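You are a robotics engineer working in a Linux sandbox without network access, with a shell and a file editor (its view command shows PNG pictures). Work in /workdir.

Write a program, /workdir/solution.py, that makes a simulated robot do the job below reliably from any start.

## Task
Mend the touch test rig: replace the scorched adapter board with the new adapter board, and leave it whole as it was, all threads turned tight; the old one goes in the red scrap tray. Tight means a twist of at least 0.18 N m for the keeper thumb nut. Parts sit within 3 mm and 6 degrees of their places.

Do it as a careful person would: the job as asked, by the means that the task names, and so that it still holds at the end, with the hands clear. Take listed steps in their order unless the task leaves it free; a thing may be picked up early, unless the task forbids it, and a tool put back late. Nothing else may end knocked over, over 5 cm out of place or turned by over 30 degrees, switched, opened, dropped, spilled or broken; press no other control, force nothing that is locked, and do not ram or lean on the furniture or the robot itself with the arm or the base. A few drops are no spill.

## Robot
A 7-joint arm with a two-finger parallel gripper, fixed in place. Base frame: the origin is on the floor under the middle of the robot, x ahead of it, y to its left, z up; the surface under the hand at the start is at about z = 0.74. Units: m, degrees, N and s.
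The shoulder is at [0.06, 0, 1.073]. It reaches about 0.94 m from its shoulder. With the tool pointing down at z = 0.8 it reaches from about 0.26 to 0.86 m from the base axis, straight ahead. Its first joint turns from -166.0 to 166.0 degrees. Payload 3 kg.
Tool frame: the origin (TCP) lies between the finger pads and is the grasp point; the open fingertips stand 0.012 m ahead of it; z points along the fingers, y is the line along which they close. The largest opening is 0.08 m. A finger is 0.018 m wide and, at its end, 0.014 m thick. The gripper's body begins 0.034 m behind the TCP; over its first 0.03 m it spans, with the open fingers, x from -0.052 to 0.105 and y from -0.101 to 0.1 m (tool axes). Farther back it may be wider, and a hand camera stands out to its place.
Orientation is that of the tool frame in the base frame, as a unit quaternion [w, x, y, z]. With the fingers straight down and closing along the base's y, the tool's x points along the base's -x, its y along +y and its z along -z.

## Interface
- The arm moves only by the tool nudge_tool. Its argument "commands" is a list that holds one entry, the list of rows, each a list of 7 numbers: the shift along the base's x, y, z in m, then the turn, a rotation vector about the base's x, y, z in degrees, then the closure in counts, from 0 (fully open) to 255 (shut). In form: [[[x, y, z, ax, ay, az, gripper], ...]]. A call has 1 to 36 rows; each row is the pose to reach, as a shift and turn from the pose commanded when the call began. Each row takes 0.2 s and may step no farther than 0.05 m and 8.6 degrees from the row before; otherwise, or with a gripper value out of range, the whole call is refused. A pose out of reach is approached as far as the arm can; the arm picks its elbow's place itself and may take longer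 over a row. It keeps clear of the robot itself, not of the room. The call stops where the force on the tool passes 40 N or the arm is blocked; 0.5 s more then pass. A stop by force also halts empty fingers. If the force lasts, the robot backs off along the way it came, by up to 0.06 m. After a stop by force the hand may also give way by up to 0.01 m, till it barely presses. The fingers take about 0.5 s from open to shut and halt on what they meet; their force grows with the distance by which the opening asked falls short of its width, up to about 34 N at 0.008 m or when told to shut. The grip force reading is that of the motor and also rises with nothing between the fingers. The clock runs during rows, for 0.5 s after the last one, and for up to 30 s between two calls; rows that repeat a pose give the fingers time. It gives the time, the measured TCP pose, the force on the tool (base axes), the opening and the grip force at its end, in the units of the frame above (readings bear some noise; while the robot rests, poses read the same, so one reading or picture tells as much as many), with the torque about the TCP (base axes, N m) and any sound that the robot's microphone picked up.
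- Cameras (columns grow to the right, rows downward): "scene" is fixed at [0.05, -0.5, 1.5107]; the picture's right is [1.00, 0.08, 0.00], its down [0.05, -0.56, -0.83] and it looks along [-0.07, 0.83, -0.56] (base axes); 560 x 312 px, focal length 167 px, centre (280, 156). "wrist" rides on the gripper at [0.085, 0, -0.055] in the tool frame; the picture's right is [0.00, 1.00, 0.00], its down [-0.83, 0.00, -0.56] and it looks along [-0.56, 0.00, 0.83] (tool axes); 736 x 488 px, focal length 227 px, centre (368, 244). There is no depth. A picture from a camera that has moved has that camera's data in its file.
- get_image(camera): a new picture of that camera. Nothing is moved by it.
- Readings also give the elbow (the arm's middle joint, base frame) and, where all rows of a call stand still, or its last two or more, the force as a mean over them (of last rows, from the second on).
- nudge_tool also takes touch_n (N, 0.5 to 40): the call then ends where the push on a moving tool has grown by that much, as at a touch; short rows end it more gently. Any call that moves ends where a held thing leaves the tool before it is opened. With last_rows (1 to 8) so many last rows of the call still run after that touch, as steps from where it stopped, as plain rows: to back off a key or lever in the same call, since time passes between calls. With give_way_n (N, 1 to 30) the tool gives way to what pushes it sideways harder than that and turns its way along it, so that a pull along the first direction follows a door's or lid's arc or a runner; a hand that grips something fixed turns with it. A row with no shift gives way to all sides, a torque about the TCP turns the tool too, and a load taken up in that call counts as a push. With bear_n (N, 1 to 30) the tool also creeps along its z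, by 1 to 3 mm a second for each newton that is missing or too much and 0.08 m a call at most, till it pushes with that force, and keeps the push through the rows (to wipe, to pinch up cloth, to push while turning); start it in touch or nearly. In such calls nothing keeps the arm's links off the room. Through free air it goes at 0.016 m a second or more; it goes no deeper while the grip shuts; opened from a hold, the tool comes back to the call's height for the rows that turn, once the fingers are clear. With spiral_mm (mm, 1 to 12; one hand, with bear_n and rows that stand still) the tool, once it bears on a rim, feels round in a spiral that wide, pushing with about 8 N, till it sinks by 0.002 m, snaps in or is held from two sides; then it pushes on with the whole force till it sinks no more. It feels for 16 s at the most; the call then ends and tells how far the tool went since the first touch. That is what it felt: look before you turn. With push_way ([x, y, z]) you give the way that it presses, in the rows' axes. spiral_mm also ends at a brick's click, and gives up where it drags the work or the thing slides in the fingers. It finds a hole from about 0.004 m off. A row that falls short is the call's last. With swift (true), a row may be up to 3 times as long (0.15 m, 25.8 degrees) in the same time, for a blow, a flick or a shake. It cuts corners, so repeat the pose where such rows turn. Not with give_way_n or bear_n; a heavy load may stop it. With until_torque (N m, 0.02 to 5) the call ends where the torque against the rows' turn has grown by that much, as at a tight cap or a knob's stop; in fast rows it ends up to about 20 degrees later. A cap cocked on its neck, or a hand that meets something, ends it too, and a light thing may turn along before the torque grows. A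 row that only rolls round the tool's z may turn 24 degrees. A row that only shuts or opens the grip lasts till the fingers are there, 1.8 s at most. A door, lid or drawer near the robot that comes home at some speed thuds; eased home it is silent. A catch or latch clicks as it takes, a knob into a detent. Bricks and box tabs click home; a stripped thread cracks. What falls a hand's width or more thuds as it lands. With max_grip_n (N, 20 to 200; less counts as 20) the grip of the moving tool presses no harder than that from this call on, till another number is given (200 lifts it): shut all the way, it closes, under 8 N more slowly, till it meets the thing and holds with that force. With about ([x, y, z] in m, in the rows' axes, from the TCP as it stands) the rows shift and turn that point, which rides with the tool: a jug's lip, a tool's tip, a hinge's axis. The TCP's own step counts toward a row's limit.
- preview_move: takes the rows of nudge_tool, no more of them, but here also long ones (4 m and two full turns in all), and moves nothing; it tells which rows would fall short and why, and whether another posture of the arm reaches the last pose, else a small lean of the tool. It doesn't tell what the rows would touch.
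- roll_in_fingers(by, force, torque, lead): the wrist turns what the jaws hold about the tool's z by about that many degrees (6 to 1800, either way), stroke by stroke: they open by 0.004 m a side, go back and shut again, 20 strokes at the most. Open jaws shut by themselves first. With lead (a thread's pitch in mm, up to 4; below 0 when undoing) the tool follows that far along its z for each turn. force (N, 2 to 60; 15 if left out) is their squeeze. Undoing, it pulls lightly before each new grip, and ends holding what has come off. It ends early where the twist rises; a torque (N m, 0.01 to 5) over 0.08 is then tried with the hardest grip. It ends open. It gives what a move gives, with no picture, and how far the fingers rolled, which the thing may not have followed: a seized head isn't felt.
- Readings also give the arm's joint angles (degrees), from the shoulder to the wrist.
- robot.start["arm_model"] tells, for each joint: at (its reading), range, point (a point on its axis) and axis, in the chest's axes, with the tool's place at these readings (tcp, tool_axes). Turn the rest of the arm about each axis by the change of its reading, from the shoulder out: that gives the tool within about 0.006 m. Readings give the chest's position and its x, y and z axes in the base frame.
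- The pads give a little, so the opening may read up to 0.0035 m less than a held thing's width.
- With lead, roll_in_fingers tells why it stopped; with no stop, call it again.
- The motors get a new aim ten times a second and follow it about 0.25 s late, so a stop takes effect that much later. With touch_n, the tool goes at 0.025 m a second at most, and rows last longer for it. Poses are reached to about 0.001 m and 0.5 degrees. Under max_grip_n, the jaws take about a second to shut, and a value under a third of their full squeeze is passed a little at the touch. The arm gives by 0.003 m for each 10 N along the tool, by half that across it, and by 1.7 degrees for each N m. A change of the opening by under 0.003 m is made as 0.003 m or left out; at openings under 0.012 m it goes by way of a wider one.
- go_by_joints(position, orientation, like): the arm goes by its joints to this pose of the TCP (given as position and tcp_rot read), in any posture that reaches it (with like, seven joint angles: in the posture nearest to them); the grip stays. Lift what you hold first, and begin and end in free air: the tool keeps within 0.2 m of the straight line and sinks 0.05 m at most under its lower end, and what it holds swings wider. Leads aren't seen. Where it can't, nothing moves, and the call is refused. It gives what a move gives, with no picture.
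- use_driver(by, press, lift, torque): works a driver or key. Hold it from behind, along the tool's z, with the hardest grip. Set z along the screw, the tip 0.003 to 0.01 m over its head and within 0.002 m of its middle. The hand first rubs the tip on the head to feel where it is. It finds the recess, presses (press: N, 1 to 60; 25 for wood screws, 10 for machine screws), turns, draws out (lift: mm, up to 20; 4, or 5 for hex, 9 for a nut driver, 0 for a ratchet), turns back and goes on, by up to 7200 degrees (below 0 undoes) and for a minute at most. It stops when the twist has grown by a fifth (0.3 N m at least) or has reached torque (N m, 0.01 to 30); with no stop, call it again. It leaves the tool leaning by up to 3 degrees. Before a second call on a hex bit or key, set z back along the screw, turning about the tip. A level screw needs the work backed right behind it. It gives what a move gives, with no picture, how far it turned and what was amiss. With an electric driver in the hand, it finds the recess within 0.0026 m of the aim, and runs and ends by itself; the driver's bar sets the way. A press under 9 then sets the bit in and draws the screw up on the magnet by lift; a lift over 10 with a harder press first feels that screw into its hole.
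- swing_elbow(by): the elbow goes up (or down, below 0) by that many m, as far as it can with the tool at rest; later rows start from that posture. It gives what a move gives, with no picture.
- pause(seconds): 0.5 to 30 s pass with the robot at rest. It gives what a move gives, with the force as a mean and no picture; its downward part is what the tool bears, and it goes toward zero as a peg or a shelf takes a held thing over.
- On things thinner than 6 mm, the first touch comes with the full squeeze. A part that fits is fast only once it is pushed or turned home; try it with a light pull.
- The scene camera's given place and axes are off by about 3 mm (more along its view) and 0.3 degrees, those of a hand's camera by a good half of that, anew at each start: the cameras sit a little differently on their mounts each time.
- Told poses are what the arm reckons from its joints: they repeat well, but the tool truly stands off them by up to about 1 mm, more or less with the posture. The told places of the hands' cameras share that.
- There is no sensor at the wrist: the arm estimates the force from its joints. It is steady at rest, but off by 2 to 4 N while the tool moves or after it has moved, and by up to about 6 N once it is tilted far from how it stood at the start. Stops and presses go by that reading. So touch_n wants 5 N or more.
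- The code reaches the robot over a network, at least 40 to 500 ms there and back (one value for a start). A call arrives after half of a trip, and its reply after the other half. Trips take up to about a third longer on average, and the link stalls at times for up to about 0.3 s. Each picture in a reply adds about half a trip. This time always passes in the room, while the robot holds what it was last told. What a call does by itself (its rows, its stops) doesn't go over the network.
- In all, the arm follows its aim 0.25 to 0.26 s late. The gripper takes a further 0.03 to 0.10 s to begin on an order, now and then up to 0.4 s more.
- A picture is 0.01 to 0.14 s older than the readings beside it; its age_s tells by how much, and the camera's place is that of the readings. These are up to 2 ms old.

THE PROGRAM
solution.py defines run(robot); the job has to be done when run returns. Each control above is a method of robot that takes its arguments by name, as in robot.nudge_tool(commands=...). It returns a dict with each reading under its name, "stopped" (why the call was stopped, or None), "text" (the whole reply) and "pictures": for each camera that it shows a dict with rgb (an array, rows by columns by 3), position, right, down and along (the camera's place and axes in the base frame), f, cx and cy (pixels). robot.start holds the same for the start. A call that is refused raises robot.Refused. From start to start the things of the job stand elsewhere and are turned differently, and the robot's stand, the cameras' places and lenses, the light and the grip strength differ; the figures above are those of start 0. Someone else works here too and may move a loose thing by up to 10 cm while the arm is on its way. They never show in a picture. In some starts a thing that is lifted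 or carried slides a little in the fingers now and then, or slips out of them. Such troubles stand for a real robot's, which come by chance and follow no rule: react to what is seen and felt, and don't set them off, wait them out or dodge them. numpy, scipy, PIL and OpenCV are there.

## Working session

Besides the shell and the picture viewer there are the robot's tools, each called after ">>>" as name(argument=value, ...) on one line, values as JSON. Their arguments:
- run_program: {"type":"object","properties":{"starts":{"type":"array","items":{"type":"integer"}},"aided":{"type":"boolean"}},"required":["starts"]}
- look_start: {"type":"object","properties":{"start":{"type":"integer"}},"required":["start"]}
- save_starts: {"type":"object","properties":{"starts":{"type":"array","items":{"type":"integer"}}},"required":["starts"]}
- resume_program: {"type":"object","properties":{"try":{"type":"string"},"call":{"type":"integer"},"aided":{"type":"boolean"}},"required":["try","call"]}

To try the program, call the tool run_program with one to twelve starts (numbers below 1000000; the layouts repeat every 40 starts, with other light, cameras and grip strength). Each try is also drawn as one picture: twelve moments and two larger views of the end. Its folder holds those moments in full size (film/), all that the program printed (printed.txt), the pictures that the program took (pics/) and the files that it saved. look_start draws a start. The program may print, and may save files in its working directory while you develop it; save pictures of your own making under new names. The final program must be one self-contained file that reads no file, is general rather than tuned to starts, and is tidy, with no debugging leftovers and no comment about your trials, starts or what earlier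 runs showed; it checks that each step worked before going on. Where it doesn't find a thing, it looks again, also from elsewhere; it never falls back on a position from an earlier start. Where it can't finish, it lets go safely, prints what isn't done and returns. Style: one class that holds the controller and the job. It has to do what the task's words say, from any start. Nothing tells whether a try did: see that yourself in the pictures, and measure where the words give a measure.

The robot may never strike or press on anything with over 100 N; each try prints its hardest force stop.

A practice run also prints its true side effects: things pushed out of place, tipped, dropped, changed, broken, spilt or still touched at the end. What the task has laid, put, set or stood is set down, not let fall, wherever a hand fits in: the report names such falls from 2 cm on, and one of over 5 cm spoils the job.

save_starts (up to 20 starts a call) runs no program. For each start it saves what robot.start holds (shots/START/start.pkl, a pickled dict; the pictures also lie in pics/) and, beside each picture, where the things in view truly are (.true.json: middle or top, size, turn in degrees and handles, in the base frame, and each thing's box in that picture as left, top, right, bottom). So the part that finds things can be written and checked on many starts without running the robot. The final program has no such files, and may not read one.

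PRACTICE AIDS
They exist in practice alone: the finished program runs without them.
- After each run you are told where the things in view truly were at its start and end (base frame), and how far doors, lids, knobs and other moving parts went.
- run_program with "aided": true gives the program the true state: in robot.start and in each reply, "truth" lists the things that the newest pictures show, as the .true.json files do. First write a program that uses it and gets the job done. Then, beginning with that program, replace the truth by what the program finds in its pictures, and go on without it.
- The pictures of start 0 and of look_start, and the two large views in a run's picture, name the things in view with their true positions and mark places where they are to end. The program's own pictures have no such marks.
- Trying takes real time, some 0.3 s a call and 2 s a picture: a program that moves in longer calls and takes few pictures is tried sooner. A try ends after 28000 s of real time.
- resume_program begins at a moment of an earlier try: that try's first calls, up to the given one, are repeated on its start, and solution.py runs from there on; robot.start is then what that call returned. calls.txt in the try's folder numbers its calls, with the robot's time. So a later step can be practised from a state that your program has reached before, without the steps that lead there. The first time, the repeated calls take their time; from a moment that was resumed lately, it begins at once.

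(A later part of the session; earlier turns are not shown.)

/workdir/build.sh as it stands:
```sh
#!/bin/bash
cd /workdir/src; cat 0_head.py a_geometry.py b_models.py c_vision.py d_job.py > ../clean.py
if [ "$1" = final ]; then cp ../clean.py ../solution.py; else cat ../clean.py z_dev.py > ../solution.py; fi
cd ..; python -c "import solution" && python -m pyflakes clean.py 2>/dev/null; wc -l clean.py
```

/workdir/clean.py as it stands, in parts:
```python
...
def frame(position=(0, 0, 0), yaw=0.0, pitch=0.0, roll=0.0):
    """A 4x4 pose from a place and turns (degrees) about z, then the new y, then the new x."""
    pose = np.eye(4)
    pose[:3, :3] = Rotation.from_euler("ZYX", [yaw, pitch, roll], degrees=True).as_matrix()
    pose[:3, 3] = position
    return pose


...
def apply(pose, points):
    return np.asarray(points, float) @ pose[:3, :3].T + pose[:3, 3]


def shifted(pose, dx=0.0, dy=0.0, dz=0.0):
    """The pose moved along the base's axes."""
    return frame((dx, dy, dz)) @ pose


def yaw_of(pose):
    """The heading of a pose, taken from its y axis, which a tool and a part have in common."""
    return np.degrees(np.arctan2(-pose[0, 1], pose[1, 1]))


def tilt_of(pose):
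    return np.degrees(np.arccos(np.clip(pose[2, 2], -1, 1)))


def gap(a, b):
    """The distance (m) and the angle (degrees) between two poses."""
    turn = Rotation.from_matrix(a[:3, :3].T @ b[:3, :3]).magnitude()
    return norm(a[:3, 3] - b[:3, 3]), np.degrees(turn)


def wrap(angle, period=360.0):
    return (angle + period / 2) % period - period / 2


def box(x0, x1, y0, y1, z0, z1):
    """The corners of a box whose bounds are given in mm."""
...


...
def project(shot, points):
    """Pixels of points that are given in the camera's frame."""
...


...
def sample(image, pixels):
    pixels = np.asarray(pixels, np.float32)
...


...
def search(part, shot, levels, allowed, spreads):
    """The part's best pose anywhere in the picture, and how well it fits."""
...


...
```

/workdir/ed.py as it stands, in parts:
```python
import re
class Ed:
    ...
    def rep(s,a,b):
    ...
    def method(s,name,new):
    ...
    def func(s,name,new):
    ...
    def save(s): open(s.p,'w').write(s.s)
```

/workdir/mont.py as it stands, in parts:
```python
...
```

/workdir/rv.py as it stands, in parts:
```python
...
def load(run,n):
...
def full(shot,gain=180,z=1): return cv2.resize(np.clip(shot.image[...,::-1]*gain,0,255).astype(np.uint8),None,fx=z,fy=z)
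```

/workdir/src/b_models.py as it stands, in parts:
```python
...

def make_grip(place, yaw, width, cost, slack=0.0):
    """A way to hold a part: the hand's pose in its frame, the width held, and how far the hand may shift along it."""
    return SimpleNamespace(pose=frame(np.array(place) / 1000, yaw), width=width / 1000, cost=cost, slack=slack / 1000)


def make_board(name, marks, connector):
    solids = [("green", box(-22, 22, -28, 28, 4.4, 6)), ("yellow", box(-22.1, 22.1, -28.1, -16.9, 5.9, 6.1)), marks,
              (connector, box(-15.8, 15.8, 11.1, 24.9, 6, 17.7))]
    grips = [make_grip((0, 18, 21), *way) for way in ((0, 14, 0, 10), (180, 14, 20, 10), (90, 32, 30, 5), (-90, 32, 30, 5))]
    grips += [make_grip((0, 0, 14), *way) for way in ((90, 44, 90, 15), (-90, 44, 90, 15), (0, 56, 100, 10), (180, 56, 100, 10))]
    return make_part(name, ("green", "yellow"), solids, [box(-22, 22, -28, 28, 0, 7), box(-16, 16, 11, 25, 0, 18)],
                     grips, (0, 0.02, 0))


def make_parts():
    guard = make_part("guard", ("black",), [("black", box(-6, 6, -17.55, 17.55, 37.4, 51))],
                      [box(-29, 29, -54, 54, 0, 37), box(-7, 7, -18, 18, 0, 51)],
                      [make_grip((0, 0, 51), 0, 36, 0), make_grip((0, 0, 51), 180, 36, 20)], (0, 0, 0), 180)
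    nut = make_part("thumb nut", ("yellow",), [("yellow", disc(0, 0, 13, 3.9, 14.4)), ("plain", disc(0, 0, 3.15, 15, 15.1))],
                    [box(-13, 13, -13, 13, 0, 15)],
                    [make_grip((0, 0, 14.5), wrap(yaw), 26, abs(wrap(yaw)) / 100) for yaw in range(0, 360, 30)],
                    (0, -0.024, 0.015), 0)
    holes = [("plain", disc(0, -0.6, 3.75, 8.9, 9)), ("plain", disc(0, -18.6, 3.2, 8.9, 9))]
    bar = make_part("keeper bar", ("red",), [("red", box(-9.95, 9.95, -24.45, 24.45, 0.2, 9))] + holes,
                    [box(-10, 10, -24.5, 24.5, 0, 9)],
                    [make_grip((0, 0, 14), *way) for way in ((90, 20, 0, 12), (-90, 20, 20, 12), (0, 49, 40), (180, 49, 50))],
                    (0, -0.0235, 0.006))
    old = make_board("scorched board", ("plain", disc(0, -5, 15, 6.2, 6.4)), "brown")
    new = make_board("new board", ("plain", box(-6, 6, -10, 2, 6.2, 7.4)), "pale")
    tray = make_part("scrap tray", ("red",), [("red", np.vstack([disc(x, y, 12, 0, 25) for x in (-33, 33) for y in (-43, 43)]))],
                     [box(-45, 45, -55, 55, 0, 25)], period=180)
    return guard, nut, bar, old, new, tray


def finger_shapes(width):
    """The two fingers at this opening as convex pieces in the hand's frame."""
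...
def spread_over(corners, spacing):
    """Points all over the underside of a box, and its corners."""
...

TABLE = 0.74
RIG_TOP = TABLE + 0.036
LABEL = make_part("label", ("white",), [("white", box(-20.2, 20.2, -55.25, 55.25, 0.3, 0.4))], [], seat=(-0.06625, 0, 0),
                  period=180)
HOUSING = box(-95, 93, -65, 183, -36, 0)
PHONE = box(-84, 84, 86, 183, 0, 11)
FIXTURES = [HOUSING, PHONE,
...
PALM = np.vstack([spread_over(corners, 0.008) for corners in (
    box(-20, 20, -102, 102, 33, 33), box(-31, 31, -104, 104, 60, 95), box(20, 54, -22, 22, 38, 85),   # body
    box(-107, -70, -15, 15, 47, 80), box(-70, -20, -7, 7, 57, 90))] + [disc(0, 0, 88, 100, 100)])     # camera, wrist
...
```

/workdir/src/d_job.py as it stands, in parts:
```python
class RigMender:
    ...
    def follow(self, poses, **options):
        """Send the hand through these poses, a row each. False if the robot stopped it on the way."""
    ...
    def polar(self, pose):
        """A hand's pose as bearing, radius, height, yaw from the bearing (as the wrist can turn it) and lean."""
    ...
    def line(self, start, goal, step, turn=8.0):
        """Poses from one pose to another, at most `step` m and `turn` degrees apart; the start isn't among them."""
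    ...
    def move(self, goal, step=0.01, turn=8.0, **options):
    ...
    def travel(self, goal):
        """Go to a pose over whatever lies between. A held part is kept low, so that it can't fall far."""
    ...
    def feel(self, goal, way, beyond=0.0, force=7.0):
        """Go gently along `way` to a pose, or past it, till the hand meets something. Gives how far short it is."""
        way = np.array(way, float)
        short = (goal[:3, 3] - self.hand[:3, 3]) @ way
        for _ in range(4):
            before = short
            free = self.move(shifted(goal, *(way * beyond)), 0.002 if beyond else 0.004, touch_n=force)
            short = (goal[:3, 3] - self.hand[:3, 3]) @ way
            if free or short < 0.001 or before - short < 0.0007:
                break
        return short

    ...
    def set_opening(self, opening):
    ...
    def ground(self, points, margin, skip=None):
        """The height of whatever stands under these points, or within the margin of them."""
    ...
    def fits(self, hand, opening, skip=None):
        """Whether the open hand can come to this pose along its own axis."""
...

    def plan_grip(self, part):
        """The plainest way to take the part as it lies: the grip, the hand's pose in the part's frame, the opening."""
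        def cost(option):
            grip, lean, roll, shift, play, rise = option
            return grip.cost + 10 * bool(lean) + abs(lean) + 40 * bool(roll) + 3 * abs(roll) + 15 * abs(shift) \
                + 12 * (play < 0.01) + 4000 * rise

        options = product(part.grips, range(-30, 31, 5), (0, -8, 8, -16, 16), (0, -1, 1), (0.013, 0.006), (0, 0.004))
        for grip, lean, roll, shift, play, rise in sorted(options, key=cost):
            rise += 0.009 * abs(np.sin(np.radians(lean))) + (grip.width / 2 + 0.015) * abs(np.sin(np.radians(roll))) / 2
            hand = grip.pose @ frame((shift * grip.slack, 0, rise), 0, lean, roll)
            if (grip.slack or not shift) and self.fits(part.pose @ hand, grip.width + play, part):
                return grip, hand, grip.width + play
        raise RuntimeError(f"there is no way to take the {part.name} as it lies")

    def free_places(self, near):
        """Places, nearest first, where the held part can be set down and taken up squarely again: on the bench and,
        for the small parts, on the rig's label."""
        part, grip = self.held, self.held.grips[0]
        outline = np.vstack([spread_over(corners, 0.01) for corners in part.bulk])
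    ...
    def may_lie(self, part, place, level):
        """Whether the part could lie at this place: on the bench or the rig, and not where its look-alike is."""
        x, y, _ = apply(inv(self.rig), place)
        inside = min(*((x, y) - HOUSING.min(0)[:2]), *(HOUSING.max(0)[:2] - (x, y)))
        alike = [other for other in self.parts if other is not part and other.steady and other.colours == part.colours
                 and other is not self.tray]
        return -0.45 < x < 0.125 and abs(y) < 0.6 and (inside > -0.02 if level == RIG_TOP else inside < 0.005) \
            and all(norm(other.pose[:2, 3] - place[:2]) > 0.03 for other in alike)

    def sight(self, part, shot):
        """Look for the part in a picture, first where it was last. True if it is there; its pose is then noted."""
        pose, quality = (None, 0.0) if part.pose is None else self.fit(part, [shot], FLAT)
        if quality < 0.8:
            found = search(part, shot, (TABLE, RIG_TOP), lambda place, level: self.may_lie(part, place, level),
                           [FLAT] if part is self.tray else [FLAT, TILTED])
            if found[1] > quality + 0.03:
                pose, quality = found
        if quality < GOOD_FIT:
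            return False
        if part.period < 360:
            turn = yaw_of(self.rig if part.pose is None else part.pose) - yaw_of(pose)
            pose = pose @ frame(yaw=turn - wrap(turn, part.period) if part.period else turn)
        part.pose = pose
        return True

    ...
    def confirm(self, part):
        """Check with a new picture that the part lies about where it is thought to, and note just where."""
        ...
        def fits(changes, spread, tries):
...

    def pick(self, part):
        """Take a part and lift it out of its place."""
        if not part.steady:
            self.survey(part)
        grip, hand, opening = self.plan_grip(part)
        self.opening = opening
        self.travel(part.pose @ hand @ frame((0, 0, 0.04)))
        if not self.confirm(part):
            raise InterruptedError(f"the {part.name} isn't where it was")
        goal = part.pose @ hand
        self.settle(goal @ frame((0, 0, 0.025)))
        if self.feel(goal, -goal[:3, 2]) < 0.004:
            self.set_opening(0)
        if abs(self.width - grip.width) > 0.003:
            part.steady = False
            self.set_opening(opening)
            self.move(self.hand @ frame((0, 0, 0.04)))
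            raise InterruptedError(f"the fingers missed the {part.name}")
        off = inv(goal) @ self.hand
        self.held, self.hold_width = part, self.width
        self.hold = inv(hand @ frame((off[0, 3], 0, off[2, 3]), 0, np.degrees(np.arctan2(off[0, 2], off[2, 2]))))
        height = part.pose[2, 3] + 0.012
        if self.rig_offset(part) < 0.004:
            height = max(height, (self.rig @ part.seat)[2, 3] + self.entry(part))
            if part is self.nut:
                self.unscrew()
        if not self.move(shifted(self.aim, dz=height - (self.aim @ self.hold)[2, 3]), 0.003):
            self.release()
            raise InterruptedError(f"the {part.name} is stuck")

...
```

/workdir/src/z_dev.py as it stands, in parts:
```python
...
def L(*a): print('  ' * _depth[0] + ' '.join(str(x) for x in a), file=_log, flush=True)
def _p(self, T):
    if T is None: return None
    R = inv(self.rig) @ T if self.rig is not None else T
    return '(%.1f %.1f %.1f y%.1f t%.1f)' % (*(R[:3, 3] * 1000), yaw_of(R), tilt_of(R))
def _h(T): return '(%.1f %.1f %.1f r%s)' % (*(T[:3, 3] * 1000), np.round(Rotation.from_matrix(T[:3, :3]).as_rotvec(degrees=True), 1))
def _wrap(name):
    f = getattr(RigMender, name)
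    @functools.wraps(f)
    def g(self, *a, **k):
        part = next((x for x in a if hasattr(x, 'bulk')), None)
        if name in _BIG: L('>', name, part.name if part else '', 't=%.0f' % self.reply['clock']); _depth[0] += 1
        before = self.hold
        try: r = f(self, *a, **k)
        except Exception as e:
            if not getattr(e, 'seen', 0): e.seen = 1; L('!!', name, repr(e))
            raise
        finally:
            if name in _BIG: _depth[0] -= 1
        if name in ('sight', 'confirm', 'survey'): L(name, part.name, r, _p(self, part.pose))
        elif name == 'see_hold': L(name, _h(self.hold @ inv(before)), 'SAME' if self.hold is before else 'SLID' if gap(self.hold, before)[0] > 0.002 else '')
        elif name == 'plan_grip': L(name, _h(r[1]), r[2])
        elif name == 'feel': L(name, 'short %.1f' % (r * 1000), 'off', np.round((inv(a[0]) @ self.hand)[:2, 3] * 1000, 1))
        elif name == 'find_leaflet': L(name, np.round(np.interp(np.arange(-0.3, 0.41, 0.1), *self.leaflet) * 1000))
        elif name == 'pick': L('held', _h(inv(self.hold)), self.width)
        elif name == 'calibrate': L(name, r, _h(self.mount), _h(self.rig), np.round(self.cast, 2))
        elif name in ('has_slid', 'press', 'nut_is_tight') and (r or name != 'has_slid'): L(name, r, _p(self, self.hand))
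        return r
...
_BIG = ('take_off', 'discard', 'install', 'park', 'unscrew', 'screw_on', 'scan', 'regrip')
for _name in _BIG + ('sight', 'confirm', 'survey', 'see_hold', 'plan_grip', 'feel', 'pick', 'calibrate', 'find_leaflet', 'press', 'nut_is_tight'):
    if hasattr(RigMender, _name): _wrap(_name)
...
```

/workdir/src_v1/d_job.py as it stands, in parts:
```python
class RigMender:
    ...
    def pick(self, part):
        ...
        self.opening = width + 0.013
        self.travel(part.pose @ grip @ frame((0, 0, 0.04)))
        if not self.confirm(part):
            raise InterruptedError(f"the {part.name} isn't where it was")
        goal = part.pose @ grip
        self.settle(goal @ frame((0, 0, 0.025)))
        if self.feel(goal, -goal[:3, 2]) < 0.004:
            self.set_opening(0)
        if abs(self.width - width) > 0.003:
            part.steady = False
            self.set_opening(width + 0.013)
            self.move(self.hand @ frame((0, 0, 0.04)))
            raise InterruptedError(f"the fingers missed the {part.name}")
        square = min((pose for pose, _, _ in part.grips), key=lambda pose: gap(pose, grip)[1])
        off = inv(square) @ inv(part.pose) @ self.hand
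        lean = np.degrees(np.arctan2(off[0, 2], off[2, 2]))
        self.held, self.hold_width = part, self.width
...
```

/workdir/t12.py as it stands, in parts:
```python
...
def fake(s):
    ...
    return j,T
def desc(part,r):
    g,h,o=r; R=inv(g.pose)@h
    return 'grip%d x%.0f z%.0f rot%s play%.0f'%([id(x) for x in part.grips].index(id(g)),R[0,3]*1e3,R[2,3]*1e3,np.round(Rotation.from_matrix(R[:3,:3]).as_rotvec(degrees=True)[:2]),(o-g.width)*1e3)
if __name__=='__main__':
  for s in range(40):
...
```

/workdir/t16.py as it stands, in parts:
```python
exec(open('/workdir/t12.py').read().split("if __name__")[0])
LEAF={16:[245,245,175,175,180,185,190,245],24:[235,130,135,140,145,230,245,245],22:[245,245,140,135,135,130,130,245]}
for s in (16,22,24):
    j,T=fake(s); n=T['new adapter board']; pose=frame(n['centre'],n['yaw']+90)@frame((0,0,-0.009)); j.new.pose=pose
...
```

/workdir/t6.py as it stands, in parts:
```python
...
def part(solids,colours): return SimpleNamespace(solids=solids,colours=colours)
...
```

```bash
cd /workdir && cat > t19.py <<'EOF'
exec(open('/workdir/t12.py').read().split("if __name__")[0])
from multiprocessing import Pool
def one(a):
    s,k=a; j,T=fake(s); n=T['new adapter board']; rng=np.random.default_rng(s*100+k)
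    pose=frame(n['centre'],n['yaw']+90); pose[2,3]=TABLE
    for _ in range(100):
        q=pose
        if k:
            a=rng.uniform(0,6.28); d=rng.uniform(0.04,0.1); q=shifted(pose,d*np.cos(a),d*np.sin(a))@frame(yaw=rng.uniform(-40,40))
        if not k or j.ground(apply(q,spread_over(j.new.bulk[0],0.005)),0.003).max()<TABLE+0.001: break
    j.new.pose=q; t=time.time(); R=inv(j.rig)@q
    try: o=desc(j.new,j.plan_grip(j.new))
    except RuntimeError: o='NONE'
    return s,k,np.round(R[:2,3]*1e3),round(yaw_of(R)),'r=%.2f'%j.polar(q)[1],o,'%.1fs'%(time.time()-t)
with Pool() as p:
    for r in p.map(one,[(s,0) for s in (16,22,24,39,17)]): print(*r)
    rs=p.map(one,[(s,k) for s in range(40) for k in range(1,9)])
for r in rs:
    if r[5]=='NONE' or r[5][4]>'3': print(*r)
print(len(rs))
EOF
nproc; time python t19.py
```

```text
2
16 0 [ 63. 241.] 67 r=0.84 grip0 x-10 z3 rot[ -8. -10.] play13 0.1s
22 0 [ 60. 220.] 172 r=0.81 grip3 x5 z2 rot[  0. -10.] play13 0.1s
24 0 [ 58. 221.] -145 r=0.84 NONE 1.2s
39 0 [ 38. 248.] -117 r=0.72 grip1 x0 z0 rot[0. 0.] play13 0.0s
17 0 [-49. 222.] -140 r=0.68 grip0 x-10 z5 rot[ 0. -5.] play13 0.1s
1 2 [ 70. 427.] 111 r=0.93 NONE 1.0s
1 3 [ 52. 405.] 89 r=0.90 NONE 0.7s
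1 7 [  7. 452.] 87 r=0.89 NONE 0.7s
4 1 [ 58. 437.] -19 r=0.93 NONE 0.7s
4 2 [ 53. 444.] -73 r=0.93 NONE 0.7s
4 3 [ 85. 404.] -70 r=0.94 NONE 0.7s
4 4 [ 23. 433.] -68 r=0.90 NONE 0.9s
4 6 [ 36. 358.] -14 r=0.87 grip4 x-15 z14 rot[-16. -30.] play13 1.7s
4 7 [ 48. 385.] -13 r=0.90 NONE 0.9s
8 2 [ 24. 393.] -49 r=0.88 grip5 x15 z11 rot[ 8. 30.] play13 0.7s
8 4 [  2. 394.] -53 r=0.86 grip5 x0 z4 rot[ 0. 30.] play13 0.2s
16 5 [ 69. 338.] 62 r=0.90 NONE 0.8s
24 1 [ 69. 320.] -108 r=0.90 NONE 0.7s
24 2 [ 36. 260.] -109 r=0.84 NONE 1.1s
24 5 [ 80. 309.] -106 r=0.90 NONE 0.7s
24 6 [ 78. 315.] -144 r=0.90 NONE 0.8s
24 8 [ 36. 314.] -115 r=0.87 grip4 x-15 z13 rot[ 16. -25.] play13 0.7s
28 3 [ 83. 339.] 133 r=0.89 NONE 0.7s
33 2 [ -8. 425.] -71 r=0.87 grip4 x-15 z4 rot[  0. -30.] play13 0.3s
33 3 [ 37. 345.] -66 r=0.87 grip4 x-15 z4 rot[  0. -25.] play13 0.2s
33 4 [ 13. 432.] -58 r=0.89 NONE 0.8s
33 6 [ 31. 332.] -94 r=0.86 grip4 x-15 z4 rot[  0. -25.] play13 0.2s
33 8 [ 34. 430.] -108 r=0.91 NONE 0.8s
320
real	0m14.925s
user	0m22.968s
sys	0m0.161s
```

```bash
cd /workdir && cat > t20.py <<'EOF'
from rv import *
ims=[]
for run,n in (('019_start24',18),('019_start24',19),('019_start22',20),('019_start22',18)):
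    sh,d=load(run,n); rig=d['rig']
    p=SimpleNamespace(solids=[('x',box(-84,84,86,183,10.9,11)),('x',box(-95,93,-65,183,-0.1,0))])
    view=inv(sh.camera)@rig
    c=project(sh,apply(view,(0.03,0.17,0))).round().astype(int); z=2; half=190
    M=np.float32([[z,0,-(c[0]-half)*z+(z-1)/2],[0,z,-(c[1]-half)*z+(z-1)/2]])
    im=np.clip(cv2.warpAffine(sh.image,M,(2*half*z,2*half*z),flags=cv2.INTER_CUBIC)[...,::-1].clip(0)**0.6*230,0,255).astype(np.uint8).copy()
    for (x0,x1,y0,y1,zz),col in (((-84,84,86,183,11),(255,0,255)),((-95,93,-65,183,0),(0,255,0))):
        cs=[(x0,y0),(x1,y0),(x1,y1),(x0,y1),(x0,y0)]
        for a,b in zip(cs,cs[1:]):
            P=apply(view,np.c_[np.linspace(a,b,40),np.full(40,zz)]/1000); P=P[P[:,2]>0.01]
            for u in (project(sh,P)-c+half)*z+(z-1)/2:
                if abs(u).max()<3000: cv2.circle(im,tuple(np.round(u).astype(int).tolist()),1,col,-1)
    ims.append(im[130:630])
cv2.imwrite('v/ph.png',np.vstack([np.hstack(ims[:2]),np.hstack(ims[2:])]))
EOF
python t20.py
```

```text
(no output)
```

View /workdir/v/ph.png

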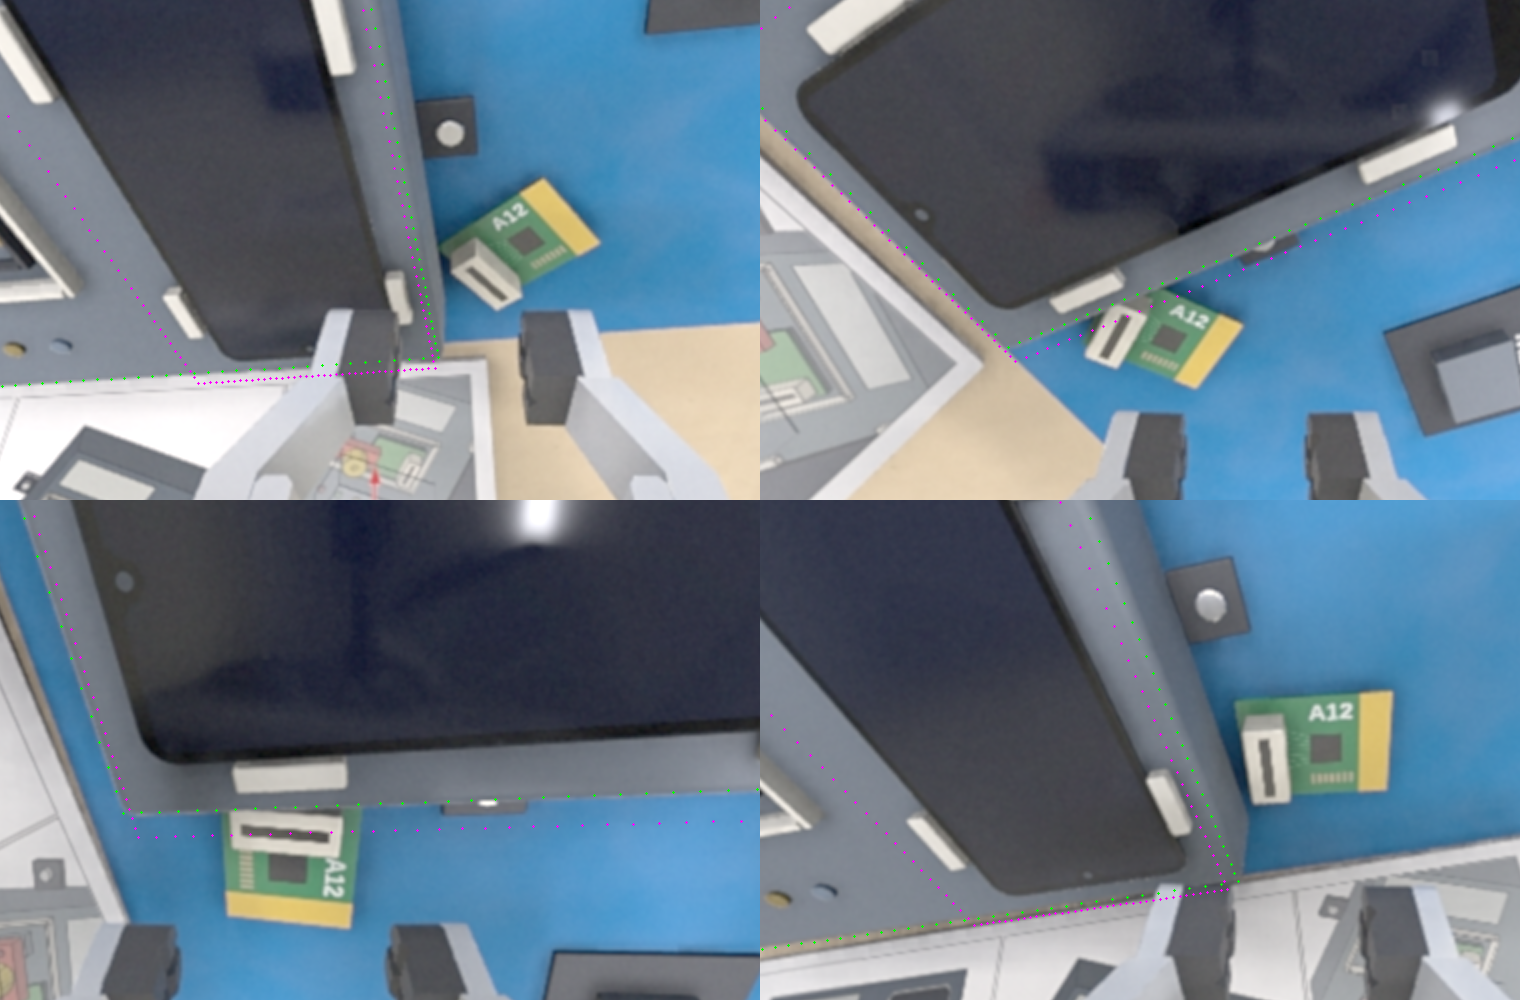

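```bash
cd /workdir && cat > t21.py <<'EOF'
from rv import *
def rect(sh,rig,x0,x1,y0,y1,z,st=0.5):
    X,Y=np.meshgrid(np.arange(x0,x1,st),np.arange(y0,y1,st),indexing='ij')
    P=apply(inv(sh.camera)@rig,np.dstack([X,Y,np.full(X.shape,z)])/1000)
    return sample(sh.image,project(sh,P))
for run,ns in (('019_start22',(18,19,20)),('019_start24',(18,19))):
  S=[load(run,n) for n in ns]; rig=S[0][1]['rig']
  for name,b in (('clamp',(25,60,160,178)),('corner',(60,84,150,172))):
    o=[]
    for z in range(4,16):
        R=[rect(s,rig,*b,z).mean(2) for s,_ in S]; o.append('%d:%.2f'%(z,np.corrcoef(R[0].ravel(),R[-1].ravel())[0,1]))
    print(run,name,*o)
sh,d=load('019_start22',19); im=np.clip(rect(sh,d['rig'],-100,100,70,200,9.5,0.25)[...,::-1].clip(0)**0.6*230,0,255).astype(np.uint8).copy()
for v in range(-100,100,20): cv2.line(im,(0,(v+100)*4),(15,(v+100)*4),(0,255,255)); cv2.putText(im,str(v),(16,(v+100)*4+4),0,0.4,(0,255,255))
for v in range(70,200,10): cv2.line(im,((v-70)*4,0),((v-70)*4,800),(0,160,160)); cv2.putText(im,str(v),((v-70)*4,24),0,0.4,(0,255,255))
cv2.imwrite('v/ph.png',np.ascontiguousarray(im))
EOF
python t21.py
```

```text
019_start22 clamp 4:0.94 5:0.95 6:0.83 7:0.63 8:0.43 9:0.24 10:0.08 11:-0.02 12:-0.02 13:0.01 14:0.07 15:0.15
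019_start22 corner 4:0.84 5:0.82 6:0.68 7:0.62 8:0.60 9:0.60 10:0.60 11:0.61 12:0.62 13:0.64 14:0.65 15:0.66
019_start24 clamp 4:0.93 5:0.96 6:0.90 7:0.77 8:0.61 9:0.44 10:0.27 11:0.14 12:0.03 13:-0.03 14:-0.04 15:-0.03
019_start24 corner 4:0.14 5:0.10 6:0.06 7:0.03 8:0.03 9:0.05 10:0.07 11:0.09 12:0.12 13:0.12 14:0.11 15:0.09
```

View /workdir/v/ph.png

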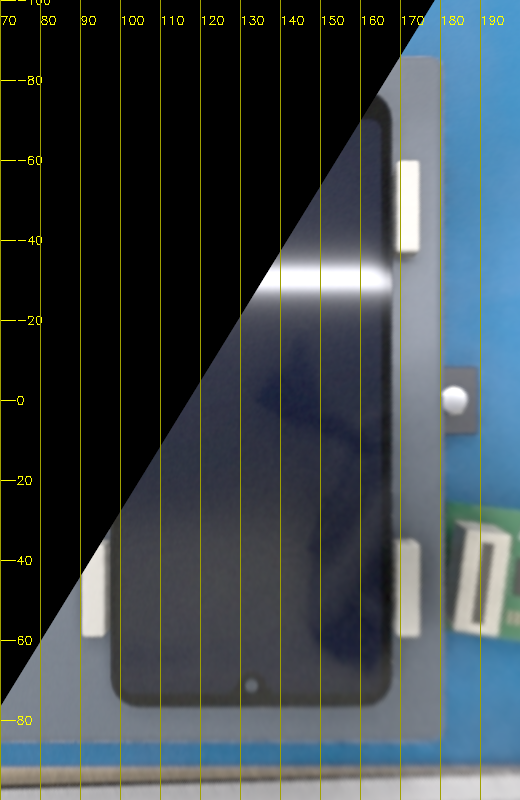

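```bash
cd /workdir && python - <<'EOF'
from ed import Ed
e=Ed('b_models.py')
e.rep("PHONE = box(-84, 84, 86, 183, 0, 11)","PHONE = box(-78, 78, 90, 176, 0, 9)")
e.func('make_grip','''
def make_grip(place, depth, yaw, width, cost, slack=0.0):
    """A way to hold a part: the hand's pose in its frame, how deep the fingertips then reach down its sides, the width
    held, and how far the hand may shift along it."""
    return SimpleNamespace(pose=frame(np.array(place) / 1000, yaw), depth=depth / 1000, width=width / 1000, cost=cost,
                           slack=slack / 1000)
''')
e.rep('''    grips = [make_grip((0, 18, 21), *way) for way in ((0, 14, 0, 10), (180, 14, 20, 10), (90, 32, 30, 5), (-90, 32, 30, 5))]
    grips += [make_grip((0, 0, 14), *way) for way in ((90, 44, 90, 15), (-90, 44, 90, 15), (0, 56, 100, 10), (180, 56, 100, 10))]
''','''    by_connector = ((0, 14, 0, 10), (180, 14, 20, 10), (90, 32, 30, 5), (-90, 32, 30, 5))
    by_edges = ((90, 44, 90, 15), (-90, 44, 90, 15), (0, 56, 100, 10), (180, 56, 100, 10))
    grips = [make_grip((0, 18, 20), 9.7, *way) for way in by_connector] + [make_grip((0, 0, 14), 4, *way) for way in by_edges]
''')
e.rep("make_grip((0, 0, 51), 0, 36, 0), make_grip((0, 0, 51), 180, 36, 20)","make_grip((0, 0, 51), 12, 0, 36, 0), make_grip((0, 0, 51), 12, 180, 36, 20)")
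e.rep("make_grip((0, 0, 14.5), wrap(yaw)","make_grip((0, 0, 14.5), 12, wrap(yaw)")
e.rep("make_grip((0, 0, 14), *way) for way in ((90, 20","make_grip((0, 0, 14), 7, *way) for way in ((90, 20")
e.rep("make_grip((0, 18, 20), 9.7,","make_grip((0, 18, 21), 8.7,")
e.save()
e=Ed('d_job.py')
e.method('plan_grip','''
    def plan_grip(self, part):
        """The plainest way to take the part as it lies: the grip, the hand's pose in the part's frame, the opening."""
        def cost(option):
            grip, lean, roll, shift, play, rise = option
            return grip.cost + 10 * bool(lean) + abs(lean) + 40 * bool(roll) + 3 * abs(roll) + 15 * abs(shift) \\
                + 12 * (play < 0.01) + 6000 * abs(rise)

        options = product(part.grips, range(-40, 41, 5), range(-18, 19, 6), (0, -1, 1), (0.013, 0.006), (0, 0.002, 0.004))
        for grip, lean, roll, shift, play, rise in sorted(options, key=cost):
            slant = grip.width / 2 * abs(np.sin(np.radians(roll)))
            if (shift and not grip.slack) or grip.depth - rise - slant < 0.003:
                continue
            hand = grip.pose @ frame((shift * grip.slack, 0, rise - 0.012), 0, lean, roll) @ frame((0, 0, 0.012))
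            hand = shifted(hand, dz=0.009 * abs(np.sin(np.radians(lean))))
            if self.fits(part.pose @ hand, grip.width + play, part) and self.spares(part, hand, grip.width + play):
                return grip, hand, grip.width + play
        raise RuntimeError(f"there is no way to take the {part.name} as it lies")
''')
e.save()
EOF
echo
```

```text
(no output)
```

```bash
cd /workdir && python - <<'EOF'
from ed import Ed
e=Ed('d_job.py')
e.method('plan_grip','''
    def plan_grip(self, part):
        """The plainest way to take the part as it lies. Gives the width held, the opening and the hand's pose in the
        part's frame, both before and after the jaws have squared the part."""
        def cost(option):
            grip, shift, rise, lean, roll, play = option
            return grip.cost + 10 * bool(lean) + abs(lean) + 40 * bool(roll) + 3 * abs(roll) + 15 * abs(shift) \\
                + 12 * (play < 0.01) + 4000 * rise

        options = product(part.grips, (0, -1, 1), (0, 0.002, 0.004), range(-40, 41, 5), range(-18, 19, 6), (0.013, 0.006))
        for grip, shift, rise, lean, roll, play in sorted(options, key=cost):
            if (shift and not grip.slack) or rise + grip.width / 2 * abs(np.sin(np.radians(roll))) > grip.depth - 0.0035:
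                continue
            hand = hand_on(grip, shift, rise, lean, roll)
            if self.fits(part.pose @ hand, grip.width + play, part) and spares(part, hand, grip.width + 0.004):
                return grip.width, grip.width + play, hand, hand_on(grip, shift, rise, lean, 0)
        raise RuntimeError(f"there is no way to take the {part.name} as it lies")
''')
e.rep('''        grip, hand, opening = self.plan_grip(part)
''','''        width, opening, hand, squared = self.plan_grip(part)
''')
e.rep("abs(self.width - grip.width) > 0.003","abs(self.width - width) > 0.003")
e.rep("self.hold = inv(hand @ frame((off[0, 3]","self.hold = inv(squared @ frame((off[0, 3]")
e.save()
e=Ed('b_models.py')
e.rep('''TABLE = 0.74
''','''def hand_on(grip, shift, rise, lean, roll):
    """The hand's pose in the part's frame for a variant of a grip; it leans and rolls about the fingertips."""
    tips = (shift * grip.slack, 0, rise - 0.012 + 0.009 * abs(np.sin(np.radians(lean))))
    return grip.pose @ frame(tips, 0, lean, roll) @ frame((0, 0, 0.012))


def spares(part, hand, opening):
    """Whether the fingertips stay out of the part, with the hand at this pose in its frame."""
    tips = apply(hand, np.vstack([spread_over(pad, 0.003) for pad in finger_shapes(opening)[:2]]))
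    return not any(((tips > corners.min(0)) & (tips < corners.max(0))).all(1).any() for corners in part.bulk)


TABLE = 0.74
''')
e.save()
e=Ed('z_dev.py')
e.rep("L(name, _h(r[1]), r[2])","L(name, _h(r[2]), r[0], r[1])")
e.save()
s=open('t12.py').read()
i=s.index('def desc'); k=s.index('if __name__')
s=s[:i]+'''def desc(part,r):
    w,o,h,sq=r; g=min((g for g in part.grips if g.width==w),key=lambda g:gap(g.pose,sq)[1]); R=inv(g.pose)@h
    return 'grip%d x%.0f z%.0f rot%s play%.0f'%([id(x) for x in part.grips].index(id(g)),R[0,3]*1e3,R[2,3]*1e3,np.round(Rotation.from_matrix(R[:3,:3]).as_euler('ZYX',degrees=True)[1:]),(o-g.width)*1e3)
'''+s[k:]
open('t12.py','w').write(s)
s=open('t19.py').read()
s=s.replace("j.new.pose=q;","j.new.pose=q\n    if s in LEAF: j.leaflet=(np.arange(-0.3,0.41,0.1),np.array(LEAF[s])/1000)\n    pass;").replace("def one","LEAF={16:[245,245,175,175,180,185,190,245],24:[235,130,135,140,145,230,245,245],22:[245,245,140,135,135,130,130,245]}\ndef one").replace("if r[5]=='NONE' or r[5][4]>'3':","if (r[5]=='NONE' and float(r[4][2:])<0.89) or (r[5][4]>'3' and r[5]!='NONE'):")
open('t19.py','w').write(s)
EOF
./build.sh; time python t19.py; python t12.py
```

```text
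1064 clean.py
16 0 [ 63. 241.] 67 r=0.84 grip2 x6 z7 rot[30.  0.] play13 0.4s
22 0 [ 60. 220.] 172 r=0.81 grip3 x3 z1 rot[-10.   0.] play13 0.4s
24 0 [ 58. 221.] -145 r=0.84 NONE 1.5s
39 0 [ 38. 248.] -117 r=0.72 grip1 x0 z0 rot[0. 0.] play13 0.0s
17 0 [-49. 222.] -140 r=0.68 grip0 x-10 z0 rot[0. 0.] play6 0.0s
1 [ 32. 356.] 114 0 grip2 x3 z2 rot[15.  0.]
4 [ -6. 373.] -52 0 grip2 x-6 z3 rot[-30.   0.]
5 [-14. 292.] -89 5 grip1 | grip1 | grip1 | grip1
6 [-39. 351.] 11 16 grip0 | grip0 x-4 z2 rot[-20.   0.] | grip0 x-3 z2 rot[-15.   0.] | grip0
8 [-65. 397.] -35 0 grip2 x-3 z2 rot[-15.   0.]
12 [-53. 365.] 103 5 grip0 x-3 z2 rot[-15.   0.] | grip0 x-1 z1 rot[-5.  0.] | grip0 | grip0
13 [ 11. 226.] -20 6 grip0 | grip0 | grip0 | grip0
15 [-65. 246.] 71 6 grip0 | grip0 | grip0 | grip0
16 [ 63. 241.] 67 0 grip2 x6 z7 rot[30.  0.]
17 [-49. 222.] -140 0 grip0 x-10 play6
20 [-68. 243.] -131 5 grip0 | grip0 | grip0 z2 | grip0
21 [-71. 366.] -85 0 grip1
22 [ 60. 220.] 172 0 grip3 x3 z1 rot[-10.   0.]
23 [-88. 341.] 109 21 grip0 | grip0 | grip0 z2 | grip0
24 [ 58. 221.] -145 0 NONE 2s
27 [-105.  255.] -162 6 grip0 | grip0 | grip0 z4 | grip0
30 [-110.  303.] -131 13 grip0 | grip0 | grip0 | grip0 x2 z1 rot[10.  0.]
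31 [  8. 267.] 152 0 grip0 x1 z1 rot[5. 0.]
32 [-142.  363.] -101 0 grip1
33 [-39. 375.] -74 0 grip2 x-4 z2 rot[-20.   0.]
34 [-74. 366.] 75 4 grip0 | grip0 | grip0 | grip0
36 [-44. 283.] 120 27 grip2 x3 z2 rot[15.  0.] | grip0 | grip0 z2 | grip0 x2 z1 rot[10.  0.]
38 [-106.  230.] -57 0 grip1
39 [ 38. 248.] -117 0 grip1Traceback (most recent call last):
  File "/workdir/t19.py", line 22, in <module>
    if (r[5]=='NONE' and float(r[4][2:])<0.89) or (r[5][4]>'3' and r[5]!='NONE'): print(*r)
                                                   ~~~~^^^
IndexError: string index out of range

real	0m15.849s
user	0m25.803s
sys	0m0.198s
```

```bash
cd /workdir && sed -i "s/(r\[5\]\[4\]>'3' and r\[5\]!='NONE')/(r[5]!='NONE' and r[5][4]>'3')/" t19.py && cat > t16.py <<'EOF'
exec(open('/workdir/t12.py').read().split("if __name__")[0])
LEAF={16:[245,245,175,175,180,185,190,245],24:[235,130,135,140,145,230,245,245],22:[245,245,140,135,135,130,130,245]}
for s in (24,):
    j,T=fake(s); n=T['new adapter board']; pose=frame(n['centre'],n['yaw']+90)@frame((0,0,-0.009)); j.new.pose=pose
    j.leaflet=(np.arange(-0.3,0.41,0.1),np.array(LEAF[s])/1000)
    for k,g in enumerate(j.new.grips):
        res=[]
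        for shift,rise,lean,roll in product((-1,0,1),(0,0.002,0.004),range(-45,46,5),range(-18,19,6)):
            if rise + g.width / 2 * abs(np.sin(np.radians(roll))) > g.depth - 0.0035: continue
            hh=hand_on(g,shift,rise,lean,roll); h=pose@hh
            if not spares(j.new,hh,g.width+0.004): continue
            P=apply(h,PALM); F=apply(h,np.vstack(finger_shapes(g.width+0.006)))
            bearing, radius, _, yaw = j.polar(h)[:4]
            outward = frame(yaw=bearing)[:3, 0]
            across = outward - h[:3, 2] * (outward @ h[:3, 2])
            wrist = h[:3, 3] + 0.207 * h[:3, 2] - 0.088 * across / norm(across)
            m=(708-norm(wrist-j.shoulder)*1e3,(P[:,2]-j.ground(P,0.002,j.new)).min()*1e3,(F[:,2]-j.ground(F,0.002,j.new)).min()*1e3)
            res.append((round(min(m),1),np.round(m).tolist(),shift,rise,lean,roll,round(yaw),np.round(PALM[(P[:,2]-j.ground(P,0.002,j.new)).argmin()]*1e3).tolist()))
        for r in sorted(res,reverse=True)[:2]: print(k,*r)
EOF
python t16.py; python t19.py | tail -22
```

```text
0 -3.7 [-1.0, -1.0, -4.0] -1 0.004 20 6 190 [54.0, 0.0, 38.0]
0 -5.7 [-2.0, -3.0, -6.0] -1 0.002 20 6 190 [54.0, 0.0, 38.0]
1 -10.1 [-4.0, -10.0, -6.0] 1 0.004 -20 0 11 [-107.0, -15.0, 47.0]
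1 -11.9 [-1.0, -12.0, -4.0] 1 0.004 -20 -6 10 [-107.0, 15.0, 47.0]
2 -26.1 [-26.0, -8.0, -21.0] -1 0.002 -25 6 -78 [-20.0, -102.0, 33.0]
2 -26.3 [-26.0, -6.0, -22.0] -1 0.002 -20 6 -78 [-20.0, -102.0, 33.0]
3 -26.1 [-26.0, -8.0, -21.0] 1 0.002 25 -6 102 [20.0, 102.0, 33.0]
3 -26.3 [-26.0, -6.0, -22.0] 1 0.002 20 -6 102 [20.0, 102.0, 33.0]
4 -45.4 [-45.0, 7.0, 2.0] -1 0 -20 0 -81 [13.0, -102.0, 33.0]
4 -45.7 [-46.0, 6.0, 2.0] -1 0 -15 0 -81 [13.0, -102.0, 33.0]
5 -45.4 [-45.0, 7.0, 2.0] 1 0 20 0 99 [-13.0, 102.0, 33.0]
5 -45.7 [-46.0, 6.0, 2.0] 1 0 15 0 99 [-13.0, 102.0, 33.0]
6 -33.6 [29.0, -34.0, -22.0] -1 0 40 0 190 [54.0, 22.0, 38.0]
6 -34.0 [39.0, -34.0, -34.0] 0 0 40 0 190 [54.0, 22.0, 38.0]
7 -34.0 [18.0, -31.0, -34.0] 0 0 -25 0 10 [-107.0, -15.0, 47.0]
7 -34.0 [8.0, -31.0, -34.0] 1 0 -25 0 10 [-107.0, -15.0, 47.0]
16 0 [ 63. 241.] 67 r=0.84 grip2 x6 z7 rot[30.  0.] play13 0.2s
22 0 [ 60. 220.] 172 r=0.81 grip3 x3 z1 rot[-10.   0.] play13 0.2s
24 0 [ 58. 221.] -145 r=0.84 NONE 1.5s
39 0 [ 38. 248.] -117 r=0.72 grip1 x0 z0 rot[0. 0.] play13 0.0s
17 0 [-49. 222.] -140 r=0.68 grip0 x-10 z0 rot[0. 0.] play6 0.0s
4 6 [ 36. 358.] -14 r=0.87 NONE 0.8s
8 2 [ 24. 393.] -49 r=0.88 grip5 x8 z3 rot[40.  0.] play13 0.5s
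24 2 [ 36. 260.] -109 r=0.84 NONE 1.3s
24 8 [ 36. 314.] -115 r=0.87 NONE 0.9s
33 2 [ -8. 425.] -71 r=0.87 grip5 x7 z3 rot[35.  0.] play13 0.4s
33 4 [ 13. 432.] -58 r=0.89 grip5 x23 z3 rot[40.  0.] play13 0.7s
320
```

```bash
cd /workdir && python - <<'EOF'
from ed import Ed
e=Ed('d_job.py')
e.rep('''        raise RuntimeError(f"there is no way to take the {part.name} as it lies")
''','''        return None

    def plan_drag(self, part):
        """The pose in which the shut fingertips rest on the part, and a free way to draw it toward the robot."""
        outline, top = apply(part.pose, spread_over(part.bulk[0], 0.005)), part.bulk[0].max(0)
        bearing = self.polar(part.pose)[0]
        for turn, margin in sorted(product(range(-120, 121, 20), (0.02, 0.0)), key=lambda way: abs(way[0]) - 4000 * way[1]):
            way = -0.05 * frame(yaw=bearing + turn)[:3, 0]
            if any(self.ground(outline + share * way, margin * share ** 4, part).max() > part.pose[2, 3] + 0.003
                   for share in (0.25, 0.5, 0.75, 1)):
                continue
            for lean, along, yaw in product(range(0, 41, 5), (0, -0.4), (0, 180, 30, -30, 150, 60, -60, 120, 90)):
                spot = apply(part.pose, top * (0, along, 1))
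                hand = frame(spot, bearing, -lean) @ frame(yaw=yaw) @ frame((0, 0, 0.012))
                hand = shifted(hand, dz=spot[2] + 0.001 - apply(hand, np.vstack(finger_shapes(0)))[:, 2].min())
                if spares(part, inv(part.pose) @ hand, 0) \\
                        and all(self.fits(shifted(hand, *(share * way)), 0, part) for share in (0, 0.5, 1)):
                    return hand, way
        raise RuntimeError(f"there is no way to take the {part.name} as it lies")
''')
e.rep('''        """The plainest way to take the part as it lies. Gives the width held, the opening and the hand's pose in the
        part's frame, both before and after the jaws have squared the part."""''','''        """The plainest way to take the part as it lies, if there is any: the width held, the opening and the hand's
        pose in the part's frame, both before and after the jaws have squared the part."""''')
e.rep("range(-18, 19, 6)","range(-12, 13, 6)")
e.rep('''        width, opening, hand, squared = self.plan_grip(part)
        self.opening = opening
        self.travel(part.pose @ hand @ frame((0, 0, 0.04)))
        if not self.confirm(part):
            raise InterruptedError(f"the {part.name} isn't where it was")
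''','''        plan = self.plan_grip(part)
        if plan is None:
            self.drag(part)
            raise InterruptedError(f"the {part.name} had to be drawn nearer first")
        width, opening, hand, squared = plan
        self.approach(part, part.pose @ hand, opening)
''')
e.rep('''    def pick(self, part):''','''    def approach(self, part, hand, opening):
        """Go to just short of this pose of the hand, and make sure that the part still lies there."""
        self.opening = opening
        self.travel(hand @ frame((0, 0, 0.04)))
        if not self.confirm(part):
            raise InterruptedError(f"the {part.name} isn't where it was")

    def drag(self, part):
        """Draw a part along the bench with the shut fingertips pressing lightly on its top."""
        hand, way = self.plan_drag(part)
        self.approach(part, hand, 0.04)
        self.set_opening(0)
        self.move(shifted(hand, dz=0.01), 0.005)
        self.feel(hand, (0, 0, -1), 0.008)
        pressed = shifted(self.hand, dz=-0.003)
        self.follow([pressed] + self.line(pressed, shifted(pressed, *way), 0.004))
        self.move(shifted(self.hand, dz=0.03), 0.005)
        self.set_opening(0.04)
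        part.pose, part.steady = shifted(part.pose, *way), False

    def pick(self, part):''')
e.save()
e=Ed('z_dev.py')
e.rep("L(name, _h(r[2]), r[0], r[1])","L(name, r and (_h(r[2]), r[0], r[1]))\n        elif name == 'plan_drag': L(name, _p(self, r[0]), np.round(inv(self.rig)[:3, :3] @ r[1] * 1000))")
e.rep("'plan_grip', 'feel'","'plan_grip', 'plan_drag', 'feel'")
e.save()
s=open('t19.py').read()
s=s.replace("""    try: o=desc(j.new,j.plan_grip(j.new))
""","""    try:
        o=''
        for _ in range(4):
            r=j.plan_grip(j.new)
            if r: o=desc(j.new,r)+o; break
            h,w=j.plan_drag(j.new); j.new.pose=shifted(j.new.pose,*w); o+=' after drag %s yaw %.0f tilt %.0f'%(np.round(inv(j.rig)[:3,:3]@w*1e3),j.polar(h)[3],tilt_of(h))
""").replace("r[5][4]>'3')","(r[5][4]>'3' or 'drag' in r[5]))").replace("<0.89","<0.92")
open('t19.py','w').write(s)
EOF
./build.sh; time python t19.py
```

```text
1103 clean.py
16 0 [ 63. 241.] 67 r=0.84 grip2 x6 z7 rot[30.  0.] play13 0.2s
22 0 [ 60. 220.] 172 r=0.81 grip3 x3 z1 rot[-10.   0.] play13 0.1s
24 0 [ 58. 221.] -145 r=0.84 grip0 x3 z2 rot[15.  0.] play13 after drag [-29.  41.   0.] yaw 179 tilt 20 1.2s
39 0 [ 38. 248.] -117 r=0.72 grip1 x0 z0 rot[0. 0.] play13 0.0s
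17 0 [-49. 222.] -140 r=0.68 grip0 x-10 z0 rot[0. 0.] play6 0.0s
1 3 [ 52. 405.] 89 r=0.90 NONE 1.8s
1 7 [  7. 452.] 87 r=0.89 NONE 1.8s
4 4 [ 23. 433.] -68 r=0.90 NONE 1.9s
4 6 [ 36. 358.] -14 r=0.87 grip0 x-6 z3 rot[-30.   0.] play13 after drag [-17. -47.   0.] yaw 181 tilt 30 0.7s
4 7 [ 48. 385.] -13 r=0.90 NONE 1.8s
8 2 [ 24. 393.] -49 r=0.88 grip5 x8 z3 rot[40.  0.] play13 0.4s
24 1 [ 69. 320.] -108 r=0.90 NONE 1.9s
24 2 [ 36. 260.] -109 r=0.84 grip1 x-2 z1 rot[-10.   0.] play13 after drag [-44. -24.   0.] yaw -1 tilt 15 0.9s
24 5 [ 80. 309.] -106 r=0.90 NONE 1.9s
24 6 [ 78. 315.] -144 r=0.90 NONE 1.8s
24 8 [ 36. 314.] -115 r=0.87 grip2 x-5 z3 rot[-25.   0.] play13 after drag [-43. -26.   0.] yaw -1 tilt 25 1.1s
33 2 [ -8. 425.] -71 r=0.87 grip5 x7 z3 rot[35.  0.] play13 0.4s
33 4 [ 13. 432.] -58 r=0.89 grip5 x23 z3 rot[40.  0.] play13 0.5s
33 8 [ 34. 430.] -108 r=0.91 NONE 1.8s
320
real	0m18.315s
user	0m34.287s
sys	0m0.144s
```

```bash
cd /workdir && python - <<'EOF'
from ed import Ed
e=Ed('d_job.py')
e.rep("(inside > -0.02 if level == RIG_TOP else inside < 0.005)","(inside > -0.02 if level > TABLE else inside < 0.005)")
e.rep("search(part, shot, (TABLE, RIG_TOP), lambda","search(part, shot, LEVELS, lambda")
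e.save()
e=Ed('b_models.py')
e.rep("LABEL = make_part","LEVELS = (TABLE, RIG_TOP, RIG_TOP + 0.012)\nLABEL = make_part")
e.save()
EOF
./build.sh
```

```text
1104 clean.py
```

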